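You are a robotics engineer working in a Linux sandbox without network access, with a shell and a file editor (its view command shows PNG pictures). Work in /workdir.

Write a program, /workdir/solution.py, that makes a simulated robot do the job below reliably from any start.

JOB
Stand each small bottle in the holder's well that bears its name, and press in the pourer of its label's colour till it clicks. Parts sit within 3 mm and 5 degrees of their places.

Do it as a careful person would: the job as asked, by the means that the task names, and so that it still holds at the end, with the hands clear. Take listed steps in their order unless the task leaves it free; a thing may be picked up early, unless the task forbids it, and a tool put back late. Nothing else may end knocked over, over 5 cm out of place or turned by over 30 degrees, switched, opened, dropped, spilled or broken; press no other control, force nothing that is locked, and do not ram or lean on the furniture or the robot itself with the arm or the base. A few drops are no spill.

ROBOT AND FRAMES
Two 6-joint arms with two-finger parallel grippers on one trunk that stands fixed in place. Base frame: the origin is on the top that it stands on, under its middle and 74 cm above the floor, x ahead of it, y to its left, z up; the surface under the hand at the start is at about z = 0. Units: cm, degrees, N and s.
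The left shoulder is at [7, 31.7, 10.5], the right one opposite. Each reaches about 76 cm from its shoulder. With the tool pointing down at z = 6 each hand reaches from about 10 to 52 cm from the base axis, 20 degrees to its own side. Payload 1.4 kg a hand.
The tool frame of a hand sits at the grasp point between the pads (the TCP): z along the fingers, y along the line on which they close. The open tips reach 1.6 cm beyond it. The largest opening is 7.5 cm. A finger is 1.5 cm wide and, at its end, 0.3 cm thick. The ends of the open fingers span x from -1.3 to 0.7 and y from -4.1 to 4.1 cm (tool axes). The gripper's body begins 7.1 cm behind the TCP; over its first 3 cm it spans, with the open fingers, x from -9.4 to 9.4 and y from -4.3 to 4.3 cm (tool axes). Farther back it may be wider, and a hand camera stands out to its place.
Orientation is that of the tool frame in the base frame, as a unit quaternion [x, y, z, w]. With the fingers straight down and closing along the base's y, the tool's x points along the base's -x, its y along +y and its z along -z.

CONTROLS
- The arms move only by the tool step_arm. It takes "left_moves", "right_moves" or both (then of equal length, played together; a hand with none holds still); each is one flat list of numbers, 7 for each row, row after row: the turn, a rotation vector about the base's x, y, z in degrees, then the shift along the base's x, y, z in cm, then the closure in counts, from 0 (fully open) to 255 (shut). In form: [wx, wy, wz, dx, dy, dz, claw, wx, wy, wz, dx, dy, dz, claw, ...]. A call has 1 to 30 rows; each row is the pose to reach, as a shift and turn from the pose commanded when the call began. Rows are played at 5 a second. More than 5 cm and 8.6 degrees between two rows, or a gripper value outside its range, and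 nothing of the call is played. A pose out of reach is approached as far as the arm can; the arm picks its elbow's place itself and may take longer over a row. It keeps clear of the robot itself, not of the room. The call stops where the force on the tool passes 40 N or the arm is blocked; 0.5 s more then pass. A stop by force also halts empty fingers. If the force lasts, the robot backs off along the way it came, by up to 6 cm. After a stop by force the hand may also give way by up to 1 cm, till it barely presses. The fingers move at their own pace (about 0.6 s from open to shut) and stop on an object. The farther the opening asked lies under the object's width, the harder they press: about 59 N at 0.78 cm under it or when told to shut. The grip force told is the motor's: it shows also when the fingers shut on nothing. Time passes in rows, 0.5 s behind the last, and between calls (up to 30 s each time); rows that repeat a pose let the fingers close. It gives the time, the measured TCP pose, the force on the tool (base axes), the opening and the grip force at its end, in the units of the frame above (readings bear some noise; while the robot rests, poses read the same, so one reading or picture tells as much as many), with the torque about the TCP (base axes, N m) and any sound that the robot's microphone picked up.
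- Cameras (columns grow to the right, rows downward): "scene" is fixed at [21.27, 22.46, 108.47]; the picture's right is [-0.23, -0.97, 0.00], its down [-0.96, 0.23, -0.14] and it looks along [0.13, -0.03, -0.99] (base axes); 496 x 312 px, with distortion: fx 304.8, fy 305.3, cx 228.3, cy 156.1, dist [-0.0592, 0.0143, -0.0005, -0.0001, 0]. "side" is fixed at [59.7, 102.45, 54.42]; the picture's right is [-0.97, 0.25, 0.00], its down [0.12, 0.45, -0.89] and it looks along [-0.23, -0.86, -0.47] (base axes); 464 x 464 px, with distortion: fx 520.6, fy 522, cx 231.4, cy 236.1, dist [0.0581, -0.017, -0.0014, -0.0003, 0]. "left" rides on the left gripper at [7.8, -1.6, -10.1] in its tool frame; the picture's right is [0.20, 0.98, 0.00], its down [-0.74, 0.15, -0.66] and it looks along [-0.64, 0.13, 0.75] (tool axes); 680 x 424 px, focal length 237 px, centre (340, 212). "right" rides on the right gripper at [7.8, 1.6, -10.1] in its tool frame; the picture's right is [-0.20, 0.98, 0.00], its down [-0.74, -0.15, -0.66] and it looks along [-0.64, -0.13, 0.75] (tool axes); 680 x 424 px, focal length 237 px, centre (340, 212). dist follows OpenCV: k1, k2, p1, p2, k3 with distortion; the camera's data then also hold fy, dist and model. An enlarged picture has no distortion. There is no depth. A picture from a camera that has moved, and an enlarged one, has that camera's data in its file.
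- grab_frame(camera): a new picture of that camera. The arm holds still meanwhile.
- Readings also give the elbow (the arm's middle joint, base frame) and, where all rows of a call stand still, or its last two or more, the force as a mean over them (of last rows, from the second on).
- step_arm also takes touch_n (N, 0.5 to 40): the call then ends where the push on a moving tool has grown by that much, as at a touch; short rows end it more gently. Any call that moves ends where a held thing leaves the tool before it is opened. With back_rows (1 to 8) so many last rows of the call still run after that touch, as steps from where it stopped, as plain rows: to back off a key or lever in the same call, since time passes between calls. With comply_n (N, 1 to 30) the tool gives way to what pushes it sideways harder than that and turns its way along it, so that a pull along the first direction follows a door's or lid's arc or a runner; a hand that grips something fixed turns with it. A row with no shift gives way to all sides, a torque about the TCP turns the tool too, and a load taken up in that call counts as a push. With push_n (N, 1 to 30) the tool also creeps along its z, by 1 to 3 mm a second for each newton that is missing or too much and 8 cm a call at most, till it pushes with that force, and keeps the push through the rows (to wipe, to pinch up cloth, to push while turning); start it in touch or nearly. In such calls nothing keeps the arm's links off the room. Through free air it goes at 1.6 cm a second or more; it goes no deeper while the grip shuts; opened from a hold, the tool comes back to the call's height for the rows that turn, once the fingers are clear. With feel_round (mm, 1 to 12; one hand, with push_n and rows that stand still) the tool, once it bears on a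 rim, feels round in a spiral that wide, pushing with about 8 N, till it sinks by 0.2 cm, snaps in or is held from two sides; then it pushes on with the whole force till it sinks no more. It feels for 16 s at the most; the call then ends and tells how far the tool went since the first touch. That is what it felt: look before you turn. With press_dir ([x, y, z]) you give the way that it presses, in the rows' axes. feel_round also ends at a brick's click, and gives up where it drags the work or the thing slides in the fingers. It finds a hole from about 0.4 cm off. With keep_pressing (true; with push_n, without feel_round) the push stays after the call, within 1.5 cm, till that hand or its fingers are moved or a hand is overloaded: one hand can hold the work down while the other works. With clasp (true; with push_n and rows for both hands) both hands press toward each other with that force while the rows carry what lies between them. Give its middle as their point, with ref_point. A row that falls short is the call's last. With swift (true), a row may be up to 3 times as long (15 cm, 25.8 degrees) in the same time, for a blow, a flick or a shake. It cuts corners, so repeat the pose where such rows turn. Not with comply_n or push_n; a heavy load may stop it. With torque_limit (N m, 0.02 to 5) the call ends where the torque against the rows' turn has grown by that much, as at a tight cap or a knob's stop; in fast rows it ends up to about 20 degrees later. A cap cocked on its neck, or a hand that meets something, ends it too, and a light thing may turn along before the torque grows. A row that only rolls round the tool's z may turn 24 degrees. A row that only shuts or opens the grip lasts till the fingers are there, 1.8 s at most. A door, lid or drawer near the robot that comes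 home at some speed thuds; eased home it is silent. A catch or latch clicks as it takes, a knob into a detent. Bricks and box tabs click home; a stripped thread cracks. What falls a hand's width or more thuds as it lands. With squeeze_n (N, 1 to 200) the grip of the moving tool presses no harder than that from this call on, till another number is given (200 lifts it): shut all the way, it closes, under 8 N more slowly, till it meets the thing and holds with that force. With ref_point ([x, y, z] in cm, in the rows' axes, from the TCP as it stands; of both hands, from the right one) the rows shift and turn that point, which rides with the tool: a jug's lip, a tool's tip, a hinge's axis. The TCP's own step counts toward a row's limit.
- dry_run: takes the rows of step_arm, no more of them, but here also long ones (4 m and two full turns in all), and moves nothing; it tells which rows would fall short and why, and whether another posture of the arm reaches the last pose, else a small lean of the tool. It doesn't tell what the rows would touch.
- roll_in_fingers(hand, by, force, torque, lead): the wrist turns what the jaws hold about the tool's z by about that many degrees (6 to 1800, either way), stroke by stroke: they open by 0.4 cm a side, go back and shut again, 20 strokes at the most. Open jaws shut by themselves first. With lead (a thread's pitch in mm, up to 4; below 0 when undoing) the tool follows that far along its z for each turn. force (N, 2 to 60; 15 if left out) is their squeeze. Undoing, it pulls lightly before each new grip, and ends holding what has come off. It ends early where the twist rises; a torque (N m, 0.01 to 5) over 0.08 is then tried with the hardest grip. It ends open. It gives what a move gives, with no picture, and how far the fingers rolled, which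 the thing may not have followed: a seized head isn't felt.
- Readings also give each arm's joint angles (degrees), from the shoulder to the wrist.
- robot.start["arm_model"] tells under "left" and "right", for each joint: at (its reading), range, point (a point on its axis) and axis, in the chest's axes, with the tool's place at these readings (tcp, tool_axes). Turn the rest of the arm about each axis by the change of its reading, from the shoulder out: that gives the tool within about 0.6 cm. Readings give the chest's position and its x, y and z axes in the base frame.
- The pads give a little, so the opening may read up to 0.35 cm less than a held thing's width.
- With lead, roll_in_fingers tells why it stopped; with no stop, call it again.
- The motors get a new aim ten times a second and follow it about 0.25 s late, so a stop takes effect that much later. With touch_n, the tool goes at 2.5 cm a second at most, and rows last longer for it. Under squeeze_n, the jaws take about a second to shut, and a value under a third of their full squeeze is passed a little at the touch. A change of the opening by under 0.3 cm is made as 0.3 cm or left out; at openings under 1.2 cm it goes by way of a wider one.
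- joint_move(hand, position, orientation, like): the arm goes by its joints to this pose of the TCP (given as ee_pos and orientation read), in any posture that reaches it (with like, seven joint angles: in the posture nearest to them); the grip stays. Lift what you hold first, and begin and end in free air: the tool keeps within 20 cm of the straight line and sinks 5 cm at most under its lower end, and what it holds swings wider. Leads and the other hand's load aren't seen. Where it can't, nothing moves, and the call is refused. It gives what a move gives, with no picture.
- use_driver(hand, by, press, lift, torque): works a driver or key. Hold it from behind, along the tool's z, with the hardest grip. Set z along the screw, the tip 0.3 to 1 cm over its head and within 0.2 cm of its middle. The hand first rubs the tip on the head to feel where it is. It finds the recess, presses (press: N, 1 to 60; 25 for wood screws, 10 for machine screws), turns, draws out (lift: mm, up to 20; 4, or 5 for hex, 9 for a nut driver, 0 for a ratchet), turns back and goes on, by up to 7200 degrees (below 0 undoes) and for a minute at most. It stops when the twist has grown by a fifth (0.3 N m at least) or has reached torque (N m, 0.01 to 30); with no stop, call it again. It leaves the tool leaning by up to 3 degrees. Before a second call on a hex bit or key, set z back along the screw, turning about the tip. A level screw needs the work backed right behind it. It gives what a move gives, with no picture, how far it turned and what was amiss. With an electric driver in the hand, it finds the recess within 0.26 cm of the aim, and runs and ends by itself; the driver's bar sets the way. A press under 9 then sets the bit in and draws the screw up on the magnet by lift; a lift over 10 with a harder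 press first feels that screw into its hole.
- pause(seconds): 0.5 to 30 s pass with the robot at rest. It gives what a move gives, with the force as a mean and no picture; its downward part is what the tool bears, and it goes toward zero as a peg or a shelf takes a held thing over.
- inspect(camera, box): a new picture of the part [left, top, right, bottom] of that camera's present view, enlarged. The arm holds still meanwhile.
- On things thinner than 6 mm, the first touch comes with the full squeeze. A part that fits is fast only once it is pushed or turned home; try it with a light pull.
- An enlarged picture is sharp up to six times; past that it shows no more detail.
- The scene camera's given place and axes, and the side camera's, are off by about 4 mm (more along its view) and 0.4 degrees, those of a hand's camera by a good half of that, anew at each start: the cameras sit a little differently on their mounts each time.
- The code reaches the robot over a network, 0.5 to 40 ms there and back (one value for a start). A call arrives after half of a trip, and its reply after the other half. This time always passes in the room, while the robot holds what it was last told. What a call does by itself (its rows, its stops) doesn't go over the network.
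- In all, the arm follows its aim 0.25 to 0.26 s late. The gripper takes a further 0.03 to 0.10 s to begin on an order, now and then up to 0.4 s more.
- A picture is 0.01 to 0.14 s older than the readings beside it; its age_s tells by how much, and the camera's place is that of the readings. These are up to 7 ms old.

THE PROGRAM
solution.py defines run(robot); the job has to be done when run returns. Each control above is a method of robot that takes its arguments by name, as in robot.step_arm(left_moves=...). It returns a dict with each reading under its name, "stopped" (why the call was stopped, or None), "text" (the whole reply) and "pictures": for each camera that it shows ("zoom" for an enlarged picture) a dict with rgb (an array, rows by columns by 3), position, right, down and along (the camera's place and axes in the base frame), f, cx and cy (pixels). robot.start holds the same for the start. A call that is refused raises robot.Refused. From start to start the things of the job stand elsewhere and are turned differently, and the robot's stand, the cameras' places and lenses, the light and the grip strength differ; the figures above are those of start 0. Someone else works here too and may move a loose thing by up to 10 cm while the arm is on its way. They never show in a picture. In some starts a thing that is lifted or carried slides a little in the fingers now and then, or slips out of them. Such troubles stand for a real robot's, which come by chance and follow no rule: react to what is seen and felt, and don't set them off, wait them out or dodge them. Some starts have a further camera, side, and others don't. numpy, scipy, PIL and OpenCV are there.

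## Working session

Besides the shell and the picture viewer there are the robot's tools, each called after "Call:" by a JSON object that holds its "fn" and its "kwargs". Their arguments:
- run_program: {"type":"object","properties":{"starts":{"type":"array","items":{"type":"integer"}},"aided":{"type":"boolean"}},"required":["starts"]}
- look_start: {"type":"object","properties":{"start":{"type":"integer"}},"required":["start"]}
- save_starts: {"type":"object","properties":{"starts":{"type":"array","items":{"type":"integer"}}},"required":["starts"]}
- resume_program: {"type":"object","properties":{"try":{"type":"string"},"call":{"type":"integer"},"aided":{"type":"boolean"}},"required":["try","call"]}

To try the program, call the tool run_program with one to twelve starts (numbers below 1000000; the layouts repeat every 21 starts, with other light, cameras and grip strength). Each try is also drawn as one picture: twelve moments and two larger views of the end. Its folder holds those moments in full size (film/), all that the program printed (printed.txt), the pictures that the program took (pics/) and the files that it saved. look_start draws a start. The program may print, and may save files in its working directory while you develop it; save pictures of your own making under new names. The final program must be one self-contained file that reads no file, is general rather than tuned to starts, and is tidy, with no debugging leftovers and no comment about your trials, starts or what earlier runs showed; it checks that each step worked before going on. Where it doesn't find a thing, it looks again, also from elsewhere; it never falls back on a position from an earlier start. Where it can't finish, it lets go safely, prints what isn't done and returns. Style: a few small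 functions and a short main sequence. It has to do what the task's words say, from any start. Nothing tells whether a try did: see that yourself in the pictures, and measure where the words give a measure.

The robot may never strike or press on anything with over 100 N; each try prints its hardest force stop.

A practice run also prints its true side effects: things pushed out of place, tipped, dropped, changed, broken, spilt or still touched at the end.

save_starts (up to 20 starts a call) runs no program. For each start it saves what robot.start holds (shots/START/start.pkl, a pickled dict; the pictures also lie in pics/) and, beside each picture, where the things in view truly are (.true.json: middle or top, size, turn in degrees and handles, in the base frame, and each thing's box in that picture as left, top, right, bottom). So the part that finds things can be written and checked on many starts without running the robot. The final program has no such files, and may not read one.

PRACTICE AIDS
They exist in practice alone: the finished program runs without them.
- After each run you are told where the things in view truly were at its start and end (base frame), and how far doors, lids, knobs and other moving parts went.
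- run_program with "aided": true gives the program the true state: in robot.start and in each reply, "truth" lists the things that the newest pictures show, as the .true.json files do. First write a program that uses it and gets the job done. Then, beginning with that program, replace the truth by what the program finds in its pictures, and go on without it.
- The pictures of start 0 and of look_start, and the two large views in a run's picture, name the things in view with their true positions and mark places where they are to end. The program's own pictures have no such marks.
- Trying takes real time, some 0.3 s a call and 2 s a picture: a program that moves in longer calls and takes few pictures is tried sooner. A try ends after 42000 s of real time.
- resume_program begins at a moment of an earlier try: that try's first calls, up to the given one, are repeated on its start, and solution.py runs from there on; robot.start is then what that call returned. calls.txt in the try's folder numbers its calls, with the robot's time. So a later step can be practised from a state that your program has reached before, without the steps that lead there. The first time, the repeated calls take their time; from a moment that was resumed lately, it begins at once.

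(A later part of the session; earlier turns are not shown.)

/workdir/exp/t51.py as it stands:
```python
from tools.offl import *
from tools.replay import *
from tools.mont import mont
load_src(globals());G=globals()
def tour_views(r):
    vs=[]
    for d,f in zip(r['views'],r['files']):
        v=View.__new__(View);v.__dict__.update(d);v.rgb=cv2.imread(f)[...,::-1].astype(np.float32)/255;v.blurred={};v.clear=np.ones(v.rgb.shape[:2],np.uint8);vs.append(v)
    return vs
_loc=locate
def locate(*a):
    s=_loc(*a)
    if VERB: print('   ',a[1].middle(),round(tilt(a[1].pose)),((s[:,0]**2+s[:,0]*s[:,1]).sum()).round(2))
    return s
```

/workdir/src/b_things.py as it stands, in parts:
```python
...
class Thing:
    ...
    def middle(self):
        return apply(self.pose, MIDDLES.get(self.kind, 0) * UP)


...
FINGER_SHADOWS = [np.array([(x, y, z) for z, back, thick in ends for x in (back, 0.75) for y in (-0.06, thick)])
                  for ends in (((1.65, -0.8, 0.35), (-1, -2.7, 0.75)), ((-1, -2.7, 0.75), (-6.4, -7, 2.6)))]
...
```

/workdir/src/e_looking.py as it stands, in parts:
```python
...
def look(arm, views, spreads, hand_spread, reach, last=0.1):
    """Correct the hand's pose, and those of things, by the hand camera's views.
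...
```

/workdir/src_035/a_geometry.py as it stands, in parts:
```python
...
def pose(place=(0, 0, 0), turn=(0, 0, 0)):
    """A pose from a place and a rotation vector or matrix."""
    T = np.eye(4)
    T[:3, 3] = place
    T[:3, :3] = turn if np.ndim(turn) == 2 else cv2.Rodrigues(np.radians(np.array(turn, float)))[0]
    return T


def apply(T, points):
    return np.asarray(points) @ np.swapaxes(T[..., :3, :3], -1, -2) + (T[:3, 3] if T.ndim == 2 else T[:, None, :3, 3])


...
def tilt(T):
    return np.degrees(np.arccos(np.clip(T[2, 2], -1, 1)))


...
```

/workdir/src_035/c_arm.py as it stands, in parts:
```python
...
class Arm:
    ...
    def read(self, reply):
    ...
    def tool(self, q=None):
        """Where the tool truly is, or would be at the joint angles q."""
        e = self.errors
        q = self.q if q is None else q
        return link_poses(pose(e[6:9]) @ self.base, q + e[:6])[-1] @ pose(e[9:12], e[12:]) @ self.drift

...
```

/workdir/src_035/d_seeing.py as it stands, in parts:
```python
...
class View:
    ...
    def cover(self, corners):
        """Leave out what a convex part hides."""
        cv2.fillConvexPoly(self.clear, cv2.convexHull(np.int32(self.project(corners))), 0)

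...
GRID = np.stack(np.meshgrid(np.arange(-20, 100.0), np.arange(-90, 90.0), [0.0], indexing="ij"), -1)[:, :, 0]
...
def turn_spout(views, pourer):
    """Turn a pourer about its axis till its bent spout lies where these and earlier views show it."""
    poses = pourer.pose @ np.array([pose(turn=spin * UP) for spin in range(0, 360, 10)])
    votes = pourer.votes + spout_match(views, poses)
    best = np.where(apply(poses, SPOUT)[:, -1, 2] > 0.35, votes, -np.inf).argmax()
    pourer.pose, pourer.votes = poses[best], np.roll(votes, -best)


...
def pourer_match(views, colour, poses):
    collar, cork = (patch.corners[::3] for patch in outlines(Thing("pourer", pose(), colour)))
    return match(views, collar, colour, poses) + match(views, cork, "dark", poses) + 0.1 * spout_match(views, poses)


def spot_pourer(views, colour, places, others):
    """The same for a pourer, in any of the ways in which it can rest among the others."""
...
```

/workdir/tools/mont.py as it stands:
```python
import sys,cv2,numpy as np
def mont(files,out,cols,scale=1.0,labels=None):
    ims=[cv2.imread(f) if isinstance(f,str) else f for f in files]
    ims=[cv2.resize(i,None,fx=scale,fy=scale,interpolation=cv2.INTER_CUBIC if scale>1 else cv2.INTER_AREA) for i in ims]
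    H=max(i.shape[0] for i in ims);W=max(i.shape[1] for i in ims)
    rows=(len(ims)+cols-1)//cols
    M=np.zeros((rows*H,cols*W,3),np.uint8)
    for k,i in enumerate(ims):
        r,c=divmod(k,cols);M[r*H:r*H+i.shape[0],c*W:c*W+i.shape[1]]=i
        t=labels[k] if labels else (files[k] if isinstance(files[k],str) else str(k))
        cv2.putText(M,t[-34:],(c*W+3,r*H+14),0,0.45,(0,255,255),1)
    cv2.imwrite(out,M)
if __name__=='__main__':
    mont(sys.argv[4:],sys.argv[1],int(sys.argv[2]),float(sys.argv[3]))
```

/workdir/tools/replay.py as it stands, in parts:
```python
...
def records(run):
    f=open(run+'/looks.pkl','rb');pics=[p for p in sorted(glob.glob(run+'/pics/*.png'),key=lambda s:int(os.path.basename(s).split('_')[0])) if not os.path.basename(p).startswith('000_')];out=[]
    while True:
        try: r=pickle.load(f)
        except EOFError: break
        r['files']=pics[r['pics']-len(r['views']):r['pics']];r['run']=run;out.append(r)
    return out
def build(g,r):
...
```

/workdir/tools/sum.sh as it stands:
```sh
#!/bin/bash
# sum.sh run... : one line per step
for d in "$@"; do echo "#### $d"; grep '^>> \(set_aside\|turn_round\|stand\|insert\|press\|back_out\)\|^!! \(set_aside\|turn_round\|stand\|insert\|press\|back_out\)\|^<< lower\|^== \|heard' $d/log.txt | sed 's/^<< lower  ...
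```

Call:
{"fn": "run_program", "kwargs": {"starts": [96,98,101,102,103,105,106,107,108,110,111,113], "aided": true}}

```text
start 96: the program ran to its end; ended at 919 s after 617 calls; force stops 0; side effects: none; picture: runs/040_start96/film.png
truly, at the start (base frame, cm): spiced rum bottle middle [11.8, 3.4, 5.9], turned 132.0 degrees; peach syrup bottle middle [27.0, 14.9, 5.9], turned 109.0 degrees; basil syrup bottle middle [33.6, 5.8, 5.9], turned 129.0 degrees; cacao syrup bottle middle [33.0, -31.6, 5.9], turned -174.0 degrees; blue pourer middle [35.6, -12.0, 5.0], turned 163.0 degrees; orange pourer middle [48.2, -16.2, 1.5], turned 31.0 degrees; green pourer middle [49.7, -30.3, 1.5], turned 130.0 degrees; red pourer middle [11.1, -7.5, 1.5], turned 128.0 degrees; pourer block middle [24.0, -18.4, 1.4], turned -45.0 degrees; leaflet middle [57.5, 6.5, 13.3], turned -54.0 degrees
truly, at the end (base frame, cm): spiced rum bottle middle [23.9, -0.5, 6.9], turned 83.0 degrees; peach syrup bottle middle [29.9, -6.6, 6.9], turned 36.0 degrees; basil syrup bottle middle [35.9, -12.5, 6.9], turned 105.0 degrees; cacao syrup bottle middle [41.9, -18.5, 6.9], turned -174.0 degrees; blue pourer middle [23.9, -0.4, 14.8], turned 73.0 degrees; orange pourer middle [29.9, -6.5, 14.8], turned 73.0 degrees; green pourer middle [35.9, -12.5, 14.8], turned 161.0 degrees; red pourer middle [41.9, -18.5, 14.8], turned 29.0 degrees; pourer block middle [24.0, -18.4, 1.4], turned -45.0 degrees

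start 98: the program ran to its end; ended at 930 s after 628 calls; force stops 0; side effects: none; picture: runs/040_start98/film.png
truly, at the start (base frame, cm): spiced rum bottle middle [17.6, 4.6, 5.9], turned 28.0 degrees; peach syrup bottle middle [20.6, -8.7, 5.9], turned 40.0 degrees; basil syrup bottle middle [24.4, -38.6, 5.9], turned 151.0 degrees; cacao syrup bottle middle [60.3, -46.9, 5.9], turned -70.0 degrees; blue pourer middle [39.0, -1.7, 1.5], turned 41.0 degrees; orange pourer middle [36.6, -24.9, 1.5], turned -146.0 degrees; green pourer middle [60.7, -30.1, 1.5], turned 141.0 degrees; red pourer middle [48.2, -12.6, 1.5], turned 62.0 degrees; pourer block middle [31.1, -25.5, 1.4], turned -45.0 degrees; leaflet middle [53.4, 6.9, 13.3], turned -51.0 degrees
truly, at the end (base frame, cm): spiced rum bottle middle [31.0, -7.6, 6.9], turned 7.0 degrees; peach syrup bottle middle [36.9, -13.7, 6.9], turned 5.0 degrees; basil syrup bottle middle [43.0, -19.6, 6.9], turned -171.0 degrees; cacao syrup bottle middle [49.1, -25.7, 6.9], turned -4.0 degrees; blue pourer middle [31.0, -7.6, 14.8], turned 120.0 degrees; orange pourer middle [37.0, -13.6, 14.8], turned 68.0 degrees; green pourer middle [43.0, -19.5, 14.8], turned 52.0 degrees; red pourer middle [49.1, -25.7, 14.8], turned -18.0 degrees; pourer block middle [31.1, -25.5, 1.4], turned -45.0 degrees

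start 101: the program ran to its end; ended at 913 s after 616 calls; force stops 0; side effects: none; picture: runs/040_start101/film.png
truly, at the start (base frame, cm): spiced rum bottle middle [20.0, -1.3, 5.9], turned 82.0 degrees; peach syrup bottle middle [18.3, -35.2, 5.9], turned 109.0 degrees; basil syrup bottle middle [49.2, -16.6, 5.9], turned 60.0 degrees; cacao syrup bottle middle [57.2, -40.7, 5.9], turned 60.0 degrees; blue pourer middle [38.6, -47.7, 1.5], turned -151.0 degrees; orange pourer middle [39.6, -22.5, 5.0], turned -79.0 degrees; green pourer middle [34.7, -6.8, 1.5], turned 153.0 degrees; red pourer middle [33.1, -17.2, 5.0], turned 163.0 degrees; leaflet middle [63.2, -2.8, 13.3], turned -49.0 degrees; pourer block middle [27.6, -29.0, 1.4], turned -45.0 degrees
truly, at the end (base frame, cm): spiced rum bottle middle [27.4, -11.1, 6.9], turned 59.0 degrees; peach syrup bottle middle [33.3, -17.1, 6.9], turned 154.0 degrees; basil syrup bottle middle [39.4, -23.2, 6.9], turned 18.0 degrees; cacao syrup bottle middle [45.4, -29.2, 6.9], turned 56.0 degrees; blue pourer middle [27.4, -11.1, 14.8], turned 57.0 degrees; orange pourer middle [33.4, -17.1, 14.8], turned -11.0 degrees; green pourer middle [39.4, -23.2, 14.8], turned 42.0 degrees; red pourer middle [45.4, -29.2, 14.8], turned -164.0 degrees; pourer block middle [27.6, -29.0, 1.4], turned -45.0 degrees
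Setback: the blue pourer is not where it was.

start 102: the program ran to its end; ended at 1124 s after 774 calls; force stops 0; side effects: none; picture: runs/040_start102/film.png
truly, at the start (base frame, cm): spiced rum bottle middle [72.9, 29.0, 5.9], turned -26.0 degrees; peach syrup bottle middle [45.9, 37.1, 5.9], turned -69.0 degrees; basil syrup bottle middle [24.4, -4.6, 5.9], turned -151.0 degrees; cacao syrup bottle middle [16.0, 2.0, 5.9], turned -17.0 degrees; blue pourer middle [48.1, 8.3, 1.5], turned -170.0 degrees; orange pourer middle [28.5, 37.0, 1.5], turned 160.0 degrees; green pourer middle [28.1, 15.6, 1.5], turned 109.0 degrees; red pourer middle [38.4, 0.7, 1.5], turned -177.0 degrees; pourer block middle [31.1, 25.5, 1.4], turned -135.0 degrees; leaflet middle [60.2, -2.4, 13.3], turned -134.0 degrees
truly, at the end (base frame, cm): spiced rum bottle middle [49.1, 25.7, 6.9], turned -37.0 degrees; peach syrup bottle middle [42.9, 19.7, 6.9], turned -47.0 degrees; basil syrup bottle middle [37.0, 13.6, 6.9], turned -57.0 degrees; cacao syrup bottle middle [30.9, 7.6, 6.9], turned -49.0 degrees; blue pourer middle [49.1, 25.7, 14.8], turned 26.0 degrees; orange pourer middle [42.9, 19.7, 14.8], turned 99.0 degrees; green pourer middle [37.1, 13.7, 14.8], turned 15.0 degrees; red pourer middle [31.0, 7.5, 14.8], turned -26.0 degrees; pourer block middle [31.1, 25.5, 1.4], turned -135.0 degrees
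Setback: the fingers missed the red pourer.
Setback: the blue bottle or its place is not seen.

start 103: the program ran to its end; ended at 900 s after 689 calls; force stops 0; side effects: none; picture: runs/040_start103/film.png
truly, at the start (base frame, cm): spiced rum bottle middle [28.0, 12.0, 5.9], turned 135.0 degrees; peach syrup bottle middle [35.3, 3.8, 5.9], turned 42.0 degrees; basil syrup bottle middle [40.1, -4.6, 5.9], turned -82.0 degrees; cacao syrup bottle middle [70.0, -15.4, 5.9], turned 144.0 degrees; blue pourer middle [52.2, -54.4, 1.5], turned 24.0 degrees; orange pourer middle [39.4, -49.8, 1.5], turned -112.0 degrees; green pourer middle [21.7, 3.7, 1.5], turned 112.0 degrees; red pourer middle [16.8, -17.5, 1.5], turned -68.0 degrees; pourer block middle [31.1, -25.5, 1.4], turned -45.0 degrees; leaflet middle [53.4, 11.6, 13.3], turned -37.0 degrees
truly, at the end (base frame, cm): spiced rum bottle middle [30.9, -7.6, 6.9], turned 117.0 degrees; peach syrup bottle middle [36.9, -13.7, 6.9], turned -1.0 degrees; basil syrup bottle middle [43.0, -19.7, 6.9], turned -133.0 degrees; cacao syrup bottle middle [49.1, -25.6, 6.9], turned -179.0 degrees; blue pourer middle [31.0, -7.5, 14.8], turned 74.0 degrees; orange pourer middle [37.0, -13.7, 14.8], turned 20.0 degrees; green pourer middle [43.1, -19.7, 14.8], turned 18.0 degrees; red pourer middle [49.1, -25.6, 14.8], turned -6.0 degrees; pourer block middle [31.1, -25.5, 1.4], turned -45.0 degrees
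Setback: the arm was stopped: stopped in row 10 (right hand): the held thing left the tool; the commanded pose is now the measured one.

start 105: the program ran to its end; ended at 1356 s after 897 calls; force stops 0; side effects: none; picture: runs/040_start105/film.png
truly, at the start (base frame, cm): spiced rum bottle middle [64.8, 38.5, 5.9], turned -44.0 degrees; peach syrup bottle middle [23.2, 47.2, 5.9], turned 101.0 degrees; basil syrup bottle middle [15.1, -2.6, 5.9], turned 103.0 degrees; cacao syrup bottle middle [36.1, 12.8, 5.9], turned -69.0 degrees; blue pourer middle [47.0, 20.4, 1.5], turned 143.0 degrees; orange pourer middle [57.6, 44.7, 1.5], turned 96.0 degrees; green pourer middle [53.9, 42.4, 1.4], turned -153.0 degrees; red pourer middle [44.9, 26.0, 1.5], turned -15.0 degrees; pourer block middle [24.0, 32.5, 1.4], turned -135.0 degrees; leaflet middle [56.0, 5.7, 13.3], turned -138.0 degrees
truly, at the end (base frame, cm): spiced rum bottle middle [41.9, 32.7, 6.9], turned -42.0 degrees; peach syrup bottle middle [35.8, 26.7, 6.9], turned 73.0 degrees; basil syrup bottle middle [29.9, 20.6, 6.9], turned -163.0 degrees; cacao syrup bottle middle [23.8, 14.6, 6.9], turned -138.0 degrees; blue pourer middle [42.0, 32.7, 14.8], turned 9.0 degrees; orange pourer middle [35.9, 26.7, 14.8], turned 3.0 degrees; green pourer middle [29.9, 20.7, 14.8], turned 81.0 degrees; red pourer middle [23.8, 14.6, 14.8], turned -2.0 degrees; pourer block middle [24.0, 32.5, 1.4], turned -135.0 degrees; leaflet middle [56.0, 5.7, 13.3], turned -138.0 degrees
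Setback: the fingers missed the blue pourer.
Setback: the blue pourer did not go in.

start 106: the program ran to its end; ended at 845 s after 646 calls; force stops 0; side effects: none; picture: runs/040_start106/film.png
truly, at the start (base frame, cm): spiced rum bottle middle [26.5, 12.8, 5.9], turned 95.0 degrees; peach syrup bottle middle [12.1, 6.2, 5.9], turned -68.0 degrees; basil syrup bottle middle [51.5, -9.6, 5.9], turned 152.0 degrees; cacao syrup bottle middle [43.7, -48.4, 5.9], turned 134.0 degrees; blue pourer middle [42.3, -20.3, 5.0], turned 15.0 degrees; orange pourer middle [33.9, 0.8, 1.5], turned 157.0 degrees; green pourer middle [54.5, -47.6, 1.5], turned -156.0 degrees; red pourer middle [34.0, -45.0, 1.5], turned 95.0 degrees; pourer block middle [31.1, -25.5, 1.4], turned -45.0 degrees; leaflet middle [64.2, 0.0, 13.3], turned -43.0 degrees
truly, at the end (base frame, cm): spiced rum bottle middle [31.0, -7.6, 6.9], turned 66.0 degrees; peach syrup bottle middle [36.9, -13.7, 6.9], turned -158.0 degrees; basil syrup bottle middle [42.9, -19.6, 6.9], turned 137.0 degrees; cacao syrup bottle middle [48.9, -25.7, 6.9], turned 141.0 degrees; blue pourer middle [31.0, -7.6, 14.8], turned 4.0 degrees; orange pourer middle [36.9, -13.7, 14.8], turned 89.0 degrees; green pourer middle [43.0, -19.6, 14.8], turned 56.0 degrees; red pourer middle [48.9, -25.7, 14.8], turned 32.0 degrees; pourer block middle [31.1, -25.5, 1.4], turned -45.0 degrees

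start 107: the program ran to its end; ended at 788 s after 679 calls; force stops 0; side effects: none; picture: runs/040_start107/film.png
truly, at the start (base frame, cm): spiced rum bottle middle [66.3, 28.5, 5.9], turned 54.0 degrees; peach syrup bottle middle [63.2, 41.3, 5.9], turned -58.0 degrees; basil syrup bottle middle [42.4, 5.1, 5.9], turned 121.0 degrees; cacao syrup bottle middle [26.9, 36.2, 5.9], turned 122.0 degrees; blue pourer middle [20.2, 21.8, 1.5], turned 86.0 degrees; orange pourer middle [38.4, 41.3, 1.5], turned -124.0 degrees; green pourer middle [23.7, 12.4, 1.5], turned 103.0 degrees; red pourer middle [29.7, -4.7, 1.5], turned -144.0 degrees; pourer block middle [31.1, 25.5, 1.4], turned -135.0 degrees; leaflet middle [63.2, 0.0, 13.3], turned -138.0 degrees
truly, at the end (base frame, cm): spiced rum bottle middle [49.0, 25.7, 6.9], turned 45.0 degrees; peach syrup bottle middle [43.0, 19.6, 6.9], turned -52.0 degrees; basil syrup bottle middle [37.0, 13.7, 6.9], turned 162.0 degrees; cacao syrup bottle middle [30.9, 7.6, 6.9], turned -10.0 degrees; blue pourer middle [49.0, 25.7, 14.8], turned 101.0 degrees; orange pourer middle [43.0, 19.6, 14.8], turned 88.0 degrees; green pourer middle [37.0, 13.7, 14.8], turned -51.0 degrees; red pourer middle [30.9, 7.6, 14.8], turned -7.0 degrees; pourer block middle [31.1, 25.4, 1.4], turned -135.0 degrees

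start 108: the program ran to its end; ended at 948 s after 656 calls; force stops 0; side effects: none; picture: runs/040_start108/film.png
truly, at the start (base frame, cm): spiced rum bottle middle [8.9, 11.7, 5.9], turned -47.0 degrees; peach syrup bottle middle [28.6, 13.6, 5.9], turned 59.0 degrees; basil syrup bottle middle [33.1, -31.5, 5.9], turned 52.0 degrees; cacao syrup bottle middle [41.0, -0.1, 5.9], turned -60.0 degrees; blue pourer middle [44.8, -12.8, 1.5], turned 3.0 degrees; orange pourer middle [14.6, -6.2, 1.5], turned 110.0 degrees; green pourer middle [47.3, -27.5, 1.5], turned -37.0 degrees; red pourer middle [16.0, -25.0, 1.5], turned 122.0 degrees; pourer block middle [21.7, -15.4, 1.4], turned -46.0 degrees; leaflet middle [56.7, 9.9, 13.3], turned -53.0 degrees
truly, at the end (base frame, cm): spiced rum bottle middle [23.9, -0.5, 6.9], turned -98.0 degrees; peach syrup bottle middle [29.9, -6.6, 6.9], turned -7.0 degrees; basil syrup bottle middle [35.8, -12.5, 6.9], turned 37.0 degrees; cacao syrup bottle middle [41.9, -18.6, 6.9], turned -63.0 degrees; blue pourer middle [23.9, -0.5, 14.8], turned 139.0 degrees; orange pourer middle [29.9, -6.5, 14.8], turned 89.0 degrees; green pourer middle [35.8, -12.5, 14.8], turned 62.0 degrees; red pourer middle [42.0, -18.6, 14.8], turned 38.0 degrees; pourer block middle [21.7, -15.4, 1.4], turned -46.0 degrees

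start 110: the program ran to its end; ended at 813 s after 590 calls; force stops 0; side effects: none; picture: runs/040_start110/film.png
truly, at the start (base frame, cm): spiced rum bottle middle [18.5, 5.9, 5.9], turned 84.0 degrees; peach syrup bottle middle [28.9, 9.9, 5.9], turned -102.0 degrees; basil syrup bottle middle [60.7, -45.5, 5.9], turned 44.0 degrees; cacao syrup bottle middle [52.5, -38.8, 5.9], turned -154.0 degrees; blue pourer middle [44.7, -9.8, 1.5], turned 174.0 degrees; orange pourer middle [54.1, -14.6, 1.5], turned -162.0 degrees; green pourer middle [32.7, -33.8, 1.5], turned -149.0 degrees; red pourer middle [37.7, 0.4, 1.5], turned -140.0 degrees; pourer block middle [31.1, -25.5, 1.4], turned -45.0 degrees; leaflet middle [64.4, -2.0, 13.3], turned -45.0 degrees
truly, at the end (base frame, cm): spiced rum bottle middle [31.0, -7.5, 6.9], turned 51.0 degrees; peach syrup bottle middle [36.9, -13.6, 6.9], turned -176.0 degrees; basil syrup bottle middle [42.9, -19.6, 6.9], turned 95.0 degrees; cacao syrup bottle middle [49.0, -25.7, 6.9], turned -155.0 degrees; blue pourer middle [31.0, -7.5, 14.8], turned 103.0 degrees; orange pourer middle [36.8, -13.6, 14.8], turned 127.0 degrees; green pourer middle [42.9, -19.6, 14.8], turned 115.0 degrees; red pourer middle [49.1, -25.7, 14.8], turned 24.0 degrees; pourer block middle [31.1, -25.5, 1.4], turned -45.0 degrees

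start 111: the program ran to its end; ended at 823 s after 669 calls; force stops 0; side effects: none; picture: runs/040_start111/film.png
truly, at the start (base frame, cm): spiced rum bottle middle [38.4, -3.9, 5.9], turned -27.0 degrees; peach syrup bottle middle [21.1, -31.4, 5.9], turned 154.0 degrees; basil syrup bottle middle [61.9, -34.4, 5.9], turned -52.0 degrees; cacao syrup bottle middle [56.6, -46.0, 5.9], turned -107.0 degrees; blue pourer middle [28.7, -44.0, 1.5], turned 28.0 degrees; orange pourer middle [43.3, -11.8, 1.5], turned 25.0 degrees; green pourer middle [14.7, -16.5, 1.5], turned 14.0 degrees; red pourer middle [29.5, -7.6, 3.1], turned -38.0 degrees; pourer block middle [31.1, -25.5, 1.4], turned -45.0 degrees; leaflet middle [55.4, 9.1, 13.3], turned -51.0 degrees
truly, at the end (base frame, cm): spiced rum bottle middle [31.0, -7.6, 6.9], turned -27.0 degrees; peach syrup bottle middle [36.9, -13.7, 6.9], turned 170.0 degrees; basil syrup bottle middle [42.9, -19.6, 6.9], turned 3.0 degrees; cacao syrup bottle middle [48.9, -25.6, 6.9], turned -106.0 degrees; blue pourer middle [30.9, -7.6, 14.8], turned 139.0 degrees; orange pourer middle [37.0, -13.7, 14.8], turned 5.0 degrees; green pourer middle [42.9, -19.6, 14.8], turned 143.0 degrees; red pourer middle [48.8, -25.6, 14.8], turned -161.0 degrees; pourer block middle [31.1, -25.5, 1.4], turned -45.0 degrees
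Setback: a move fell short.

start 113: the program ran to its end; ended at 875 s after 666 calls; force stops 0; side effects: none; picture: runs/040_start113/film.png
truly, at the start (base frame, cm): spiced rum bottle middle [28.6, 9.2, 5.9], turned -154.0 degrees; peach syrup bottle middle [14.0, -7.0, 5.9], turned 62.0 degrees; basil syrup bottle middle [50.7, -20.7, 5.9], turned -147.0 degrees; cacao syrup bottle middle [59.1, -33.0, 5.9], turned -139.0 degrees; blue pourer middle [13.2, -21.7, 1.5], turned -129.0 degrees; orange pourer middle [42.6, -17.0, 1.5], turned -161.0 degrees; green pourer middle [16.2, -40.1, 1.5], turned -139.0 degrees; red pourer middle [31.6, -6.7, 1.5], turned 10.0 degrees; pourer block middle [27.6, -29.0, 1.4], turned -45.0 degrees; leaflet middle [61.8, -4.0, 13.3], turned -56.0 degrees
truly, at the end (base frame, cm): spiced rum bottle middle [27.4, -11.2, 6.9], turned -164.0 degrees; peach syrup bottle middle [33.4, -17.1, 6.9], turned -21.0 degrees; basil syrup bottle middle [39.3, -23.2, 6.9], turned -166.0 degrees; cacao syrup bottle middle [45.5, -29.1, 6.9], turned -152.0 degrees; blue pourer middle [27.4, -11.2, 14.8], turned 77.0 degrees; orange pourer middle [33.4, -17.1, 14.8], turned 78.0 degrees; green pourer middle [39.3, -23.1, 14.8], turned 100.0 degrees; red pourer middle [45.5, -29.1, 14.8], turned 32.0 degrees; pourer block middle [27.6, -29.0, 1.4], turned -45.0 degrees
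```

```bash
cd /workdir; tools/sum.sh runs/040_start102 runs/040_start105 runs/040_start111 | cut -c1-900; for s in 102 105; do echo "# $s"; grep -B14 '^!! take the fingers' runs/040_start$s/log.txt | grep 'look\|reach_for\|n5' | sed 's/aim-q \[[^]]*\]//' | cut -c1-200; done; grep -B8 '^!! line_up' runs/040_start102/log.txt | sed 's/aim-q \[[^]]*\]//' | cut -c1-200; grep -m1 -B3 'fell short' runs/040_start111/log.txt | cut -c1-330
```

```text
#### runs/040_start102
 [survey 62s] | set_aside blueP 0.95 | set_aside greenP 1.00 | set_aside redP 0.83 | set_aside redP !!the fingers missed the redP | back_out [survey 26s] | set_aside redP 0.91 | stand blueB !!the blueB or its place is not seen | back_out | set_aside blueB 0.42 [survey 32s] | stand blueB 2.91 | stand orangeB 2.93 | stand greenB 2.94 | stand redB -1.2 3.01 | insert blueP 2.22 | press blueP 'snap' | insert orangeP 2.29 | press orangeP 'snap' | insert greenP 2.15 | press greenP 'snap' | insert redP 2.17 | press redP 'snap'== end 985s 774 calls
#### runs/040_start105
 [survey 89s] | set_aside blueP !!the fingers missed the blueP | back_out [survey 48s] | set_aside blueP 0.91 | set_aside orangeP 0.95 | set_aside redP 0.77 | set_aside redP 0.80 | set_aside redP 0.85 | stand blueB 2.99 | stand orangeB 2.96 | stand greenB 2.94 | stand redB 2.96 | insert blueP -0.4 0.63 0.05 1.16 0.66 !!the blueP did not go in | back_out | set_aside blueP 0.83 [survey 27s] | insert blueP 2.19 | press blueP 'snap' | insert orangeP 2.19 | press orangeP 'snap' | insert greenP 2.26 | press greenP 'snap' | insert redP 2.44 | press redP 'snap'== end 1274s 897 calls
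#### runs/040_start111
 [survey 81s] | set_aside orangeP !!there is no way to reach the orangeP | set_aside redP 0.73 | set_aside orangeP !!there is no way to reach the orangeP | stand blueB 2.90 | set_aside orangeP 1.04 | stand orangeB 2.90 | stand greenB 2.95 | stand redB 2.93 | insert blueP 2.22 | press blueP 'snap' | insert orangeP 2.19 | press orangeP 'snap' | insert greenP !!a move fell short | back_out [survey 20s] | insert greenP 2.29 | press greenP 'snap' | insert redP 2.26 | press redP 'snap'== end 790s 669 calls
# 102
<< reach_for 27.5s (0.6, 4.5)
171 t=255.2 n5 held [38.02  6.25  3.19]  F [ 1.51 -0.93 -0.17] op 0.0 
# 105
>> reach_for blue pourer
40 t=69.3 n5 held [31.52 17.95 24.24]  F [-0.57  0.56 -0.65] op 3.7 
 look d020 hand [ 0.11 -0.09 -0.01 -0.25 -0.39 -0.05] | h 5.4  | pb [0.82 0.7 ] [-0.04  0.08 -0.    0.1  -0.08  0.6 ] | pr [0.84 0.  ] 
 look d021 hand [-0.01 -0.05  0.04 -0.04 -0.23  0.14] | h 5.6  | pb [0.82 0.71] [ 0.01 -0.01  0.    0.01 -0.01 -0.05] | pr [0.84 0.  ] 
46 t=78.7 n5 held [43.22 13.49  7.75]  F [-1.03  0.88 -0.21] op 3.7 
 look d022 hand [-0.06 -0.05  0.05 -0.04  0.03 -0.18] | h 2.9  | pb [0.81 0.56] [ 0.04  0.18  0.02 -0.25  0.2  -0.96] | pr [0.99 0.  ] 
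<< reach_for 28.0s (1.5, 3.25)
53 t=89.6 n5 held [44.58 17.04  2.26]  F [-0.88  0.44  0.19] op 0.0 
<< take 16.6s 
>> bring
250 t=385.0 n14 held [48.83 25.38  5.64]  F [ 2.2 -1.3 -1.3] op 2.39 
<< bring 2.8s 
>> feed ('blue', 'orange', 'green', 'red') holder
>> line_up ('blue', 'orange', 'green', 'red') holder
 look d051 hand [ 0.  0.  0. -0. -0. -0.] | h 0.0  | bb [0.97 0.81] [-0.04 -0.01  0.05  0.01 -0.1  -0.3 ]
 look d052 hand [ 0. -0.  0. -0. -0. -0.] | h 0.0  | bb [0.97 0.83] [ 0.   -0.   -0.   -0.02  0.04 -0.03]
!! line_up the blue bottle or its place is not seen
>> reach_for green pourer
478 t=584.0 n5 held [ 35.43 -14.74  21.58] aim-q [-0.3  -1.14 -0.39  0.32  0.74  0.73] F [ 0.21  0.47 -0.76] op 5.16 
480 t=588.7 n18 held [ 14.84 -17.37   8.23] aim-q [-0.03  0.09 -0.02  0.01 -0.03 -0.1 ] F [-0.5 -1.   0.3] op 5.16 
!! reach_for a move fell short
```

```bash
cd /workdir; r=runs/040_start105; awk '/>> insert blue/{c++} c==1' $r/log.txt | awk '/>> back_out/{exit} {print}' | grep 'look\|<< lower\|<< reach\|<< bring' | cut -c1-190 | awk 'NR<9 || /lower/ || NR%4==0'; sed -n '/^46 t=78.7/,/^53 /p' $r/log.txt | cut -c1-170
```

```text
 look d077 hand [ 0.22 -0.16  0.23  0.46  0.2   0.14] | h 6.7  | pb [0.65 0.17] [ 0.1  -0.03 -0.   -0.02 -0.01 -1.27]
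 look d078 hand [-0.04 -0.08  0.01  0.11  0.49 -0.01] | h 5.0  | pb [0.65 0.  ] [ 0.   -0.07  0.    0.04  0.01  1.02]
<< reach_for 9.6s (3, 0.25)
<< bring 3.7s 
 look d079 hand [ 0.01 -0.09 -0.11 -0.13  0.01 -0.  ] | h 0.0  | pb [0.78 0.04] [ 0.05  0.04  0.03  0.   -0.13 -0.03] | bb [0. 1.] [-0.    0.03  0.    0.07 -0.02  0.  ]
 look d080 hand [ 0.4  -0.35 -0.03 -0.11 -0.12 -0.02] | h 0.0  | pb [0.81 0.11] [ 0.01  0.02 -0.    0.   -0.11 -0.04] | bb [0.   0.93] [-0.09  0.08  0.   -0.11 -0.13  0.  ]
 look d081 hand [ 0.19 -0.24  0.02 -0.07 -0.07 -0.01] | h 0.0  | pb [0.64 0.05] [ 0.    0.01  0.01  0.01  0.11 -0.06] | bb [0.   0.62] [-0.04  0.05 -0.   -0.09 -0.06  0.  ]
 look d082 hand [ 0.06 -0.1  -0.02  0.   -0.03 -0.  ] | h 0.0  | pb [0.66 0.07] [ 0.04  0.    0.01  0.01  0.04 -0.06] | bb [0.   0.71] [-0.01  0.02  0.   -0.07 -0.01 -0.  ]
<< lower 6.5s -0.4948927432820689
 look d085 hand [ 0.04 -0.03 -0.08  0.01 -0.01  0.  ] | h 0.0  | pb [0.66 0.08] [ 0.06 -0.    0.01 -0.   -0.13  0.02] | bb [0.   0.72] [-0.01  0.    0.   -0.03 -0.01 -0.  ]
 look d089 hand [-0.02 -0.01 -0.04  0.09  0.    0.  ] | h 0.0  | pb [0.67 0.16] [ 0.02 -0.01 -0.02  0.01 -0.08 -0.03] | bb [0.   0.89] [ 0.   -0.01  0.   -0.09  0.01 -0.  ]
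<< lower 11.4s 0.6387412379101214
 look d092 hand [ 0.   -0.    0.02  0.07 -0.01 -0.  ] | h 0.0  | pb [0.7 0.1] [ 0.01 -0.   -0.01 -0.   -0.12  0.03] | bb [0.   0.71] [-0.   -0.01 -0.   -0.07  0.    0.  ]
<< lower 8.5s 0.0583410248707974
 look d099 hand [-0.27  0.14  0.03  0.05  0.1  -0.01] | h 0.0  | pb [0.83 0.12] [ 0.02 -0.   -0.01  0.   -0.17 -0.01] | bb [0.   0.62] [ 0.06 -0.03 -0.    0.05  0.08  0.  ]
<< lower 13.6s 1.1651527605542498
 look d102 hand [-0.09  0.04 -0.04 -0.18  0.1  -0.01] | h 0.0  | pb [0.84 0.12] [-0.   -0.    0.01  0.01 -0.34 -0.04] | bb [0. 1.] [ 0.03  0.01  0.    0.21 -0.04  0.  ]
 look d106 hand [-0.01  0.08  0.03  0.07  0.03  0.  ] | h 0.0  | pb [0.89 0.01] [ 0.03 -0.01 -0.02  0.03 -0.27 -0.1 ] | bb [0.   0.75] [ 0.01 -0.02 -0.   -0.01 -0.02  0.  ]
<< lower 10.5s 0.6679450002000316
46 t=78.7 n5 held [43.22 13.49  7.75] aim-q [ 0.02  0.93 -0.76  0.46  0.91  0.68] F [-1.03  0.88 -0.21] op 3.7 
47 t=80.9 n8 held [43.84 15.79  4.15] aim-q [ 0.21  0.81  0.14 -0.17  0.86 -0.27] F [ 0.3 -0.5  0. ] op 3.7 
 look d022 hand [-0.06 -0.05  0.05 -0.04  0.03 -0.18] | h 2.9  | pb [0.81 0.56] [ 0.04  0.18  0.02 -0.25  0.2  -0.96] | pr [0.99 0.  ] 
50 t=83.1 n7 held [43.88 15.86  4.31] aim-q [ 0.2  -0.73  0.14 -0.18  0.97  0.35] F [ 2.  -1.3 -0.3] op 3.7 
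51 t=85.5 n9 held [44.29 17.12  2.37] aim-q [ 0.33  1.   -0.04 -0.61  0.81  0.43] F [-1.5  0.7  0.7] op 3.7 
52 t=87.4 n7 held [44.58 17.02  2.27] aim-q [ 0.3   0.9  -0.03 -0.22  0.78  0.34] F [-0.8 -0.7  0.4] op 3.7 
<< reach_for 28.0s (1.5, 3.25)
53 t=89.6 n5 held [44.58 17.04  2.26] aim-q [ 0.31  0.88 -0.05 -0.22  0.69  0.34] F [-0.88  0.44  0.19] op 0.0 
```

```bash
cd /workdir; r=runs/040_start105; python3 tools/mont.py v/m.jpg 3 0.6 $r/d02{0,2}_look_0.jpg $r/d07{7,8,9}_look_0.jpg $r/d082_look_0.jpg runs/040_start102/d051_look_0.jpg; grep -n 'look d0[3-4][0-9]\|>> set_as\|>> let_go' $r/log.txt | grep -v 'h [0-9.]* *$' | head -8 | cut -c1-170
```

```text
42:>> set_aside blue pourer
84:>> set_aside blue pourer
90: look d031 hand [ 0.37 -0.24  0.03 -0.54  0.3  -0.09] | h 3.9  | pb [0.77 0.42] [ 0.   -0.01 -0.   -0.13 -0.07 -2.94] | po [0.7 1. ]  | pg [0.65 0.91] 
93: look d032 hand [-0.02  0.03  0.    0.1   0.03 -0.04] | h 2.9  | pb [0.78 0.39] [ 0.01 -0.04  0.   -0.04 -0.02  0.25] | po [0.66 0.99]  | pg [0.64 0.7 ] 
108: look d033 hand [ 0.1  -0.18  0.01 -0.22  0.25  0.14] | h 4.6  | pb [0.91 0.36] [-0.07  0.02  0.1  -0.18 -0.63  0.49]
114:>> let_go
118: look d034 hand [-0.04  0.11 -0.06 -0.22 -0.11 -0.04] | h 6.4  | pb [0.1  0.19] [ 0.12  0.54 -0.    0.01  0.01 -1.13]
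119: look d035 hand [ 0.   -0.01 -0.04 -0.1  -0.03 -0.03] | h 6.7  | pb [0.89 0.06] [-0.02 -0.01  0.01  0.18  0.09  0.15]
```

View /workdir/v/m.jpg

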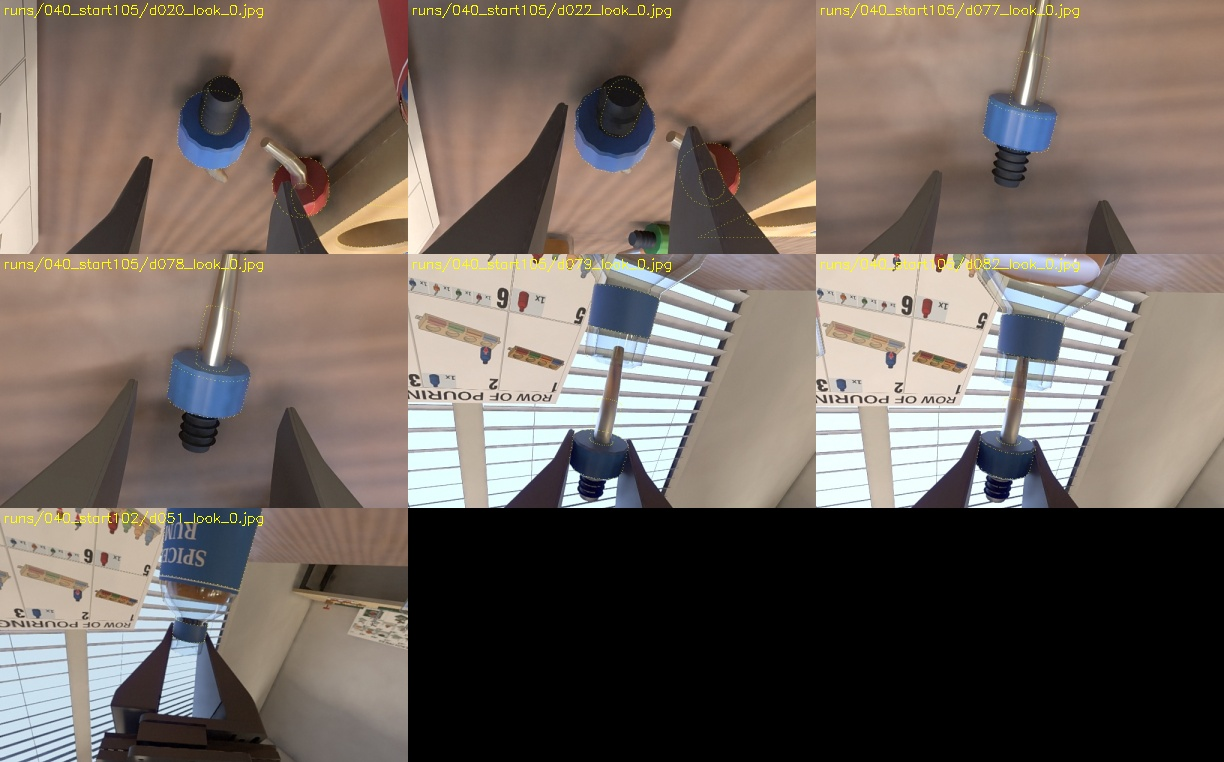

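```bash
cd /workdir; cat > exp/t70.py <<'E'
exec(open('exp/t51.py').read().split('_loc=locate')[0])
R=records('runs/040_start105')
r=[r for r in R if r['id']==77][0];tv=tour_views([x for x in R if x['by']=='tour' and x['id']<77][-1])
a,vs,sp=build(G,r)
for view, corners, side in itertools.product(vs, FINGER_SHADOWS, (-1, 1)):
    view.cover(apply(a.tool(), (corners + [0, a.opening / 2, 0]) * [1, side, 1]))
sh=look(a,vs,sp,*r['args'])[0];p=[t for t in sp if t.kind=='pourer' and t.colour=='blue'][0]
print([t for t in r['truth'] if t['name']=='blue pourer'])
print(p.middle(),p.pose[:3,2],pourer_match(vs,'blue',p.pose[None]),pourer_match(tv,'blue',p.pose[None]))
_loc=locate
def locate(*a):
    s=_loc(*a);turn_spout(vs,a[1]);print('   ',a[1].middle(),a[1].pose[:3,2],s[:,0],s[:,1],pourer_match(vs,'blue',a[1].pose[None]),pourer_match(tv,'blue',a[1].pose[None]));return s
q,s=spot_pourer(vs,'blue',GRID[norm((GRID - p.middle())[..., :2], axis=-1) < 2],[t for t in sp if t is not p]);print(q.middle(),tilt(q.pose),s)
E
python3 - < exp/t70.py
```

```text
[{'name': 'blue pourer', 'centre': [36.9, 51.5, 1.5], 'size': [3.1, 3.0, 8.0], 'yaw': 27.0, 'tilt': 90, 'foot_top_z': [-0.1, 3.1]}]
[36.79 49.62  1.56] [ 0.45 -0.89 -0.02] [1.78] [-0.94]
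    [36.73 49.73  1.63] [-0.45  0.89 -0.03] [0.77 0.77] [0.62 0.46] [2.44] [-1.12]
    [36.98 49.22  1.72] [-0.37  0.81 -0.47] [0.53 0.54] [0.67 0.47] [2.33] [-1.11]
    [37.13 48.95  1.65] [-0.45  0.79  0.4 ] [0.34 0.38] [0.63 0.32] [1.91] [-1.12]
[36.73 49.73  1.63] 91.77283178407666 1.1310514882247447
```

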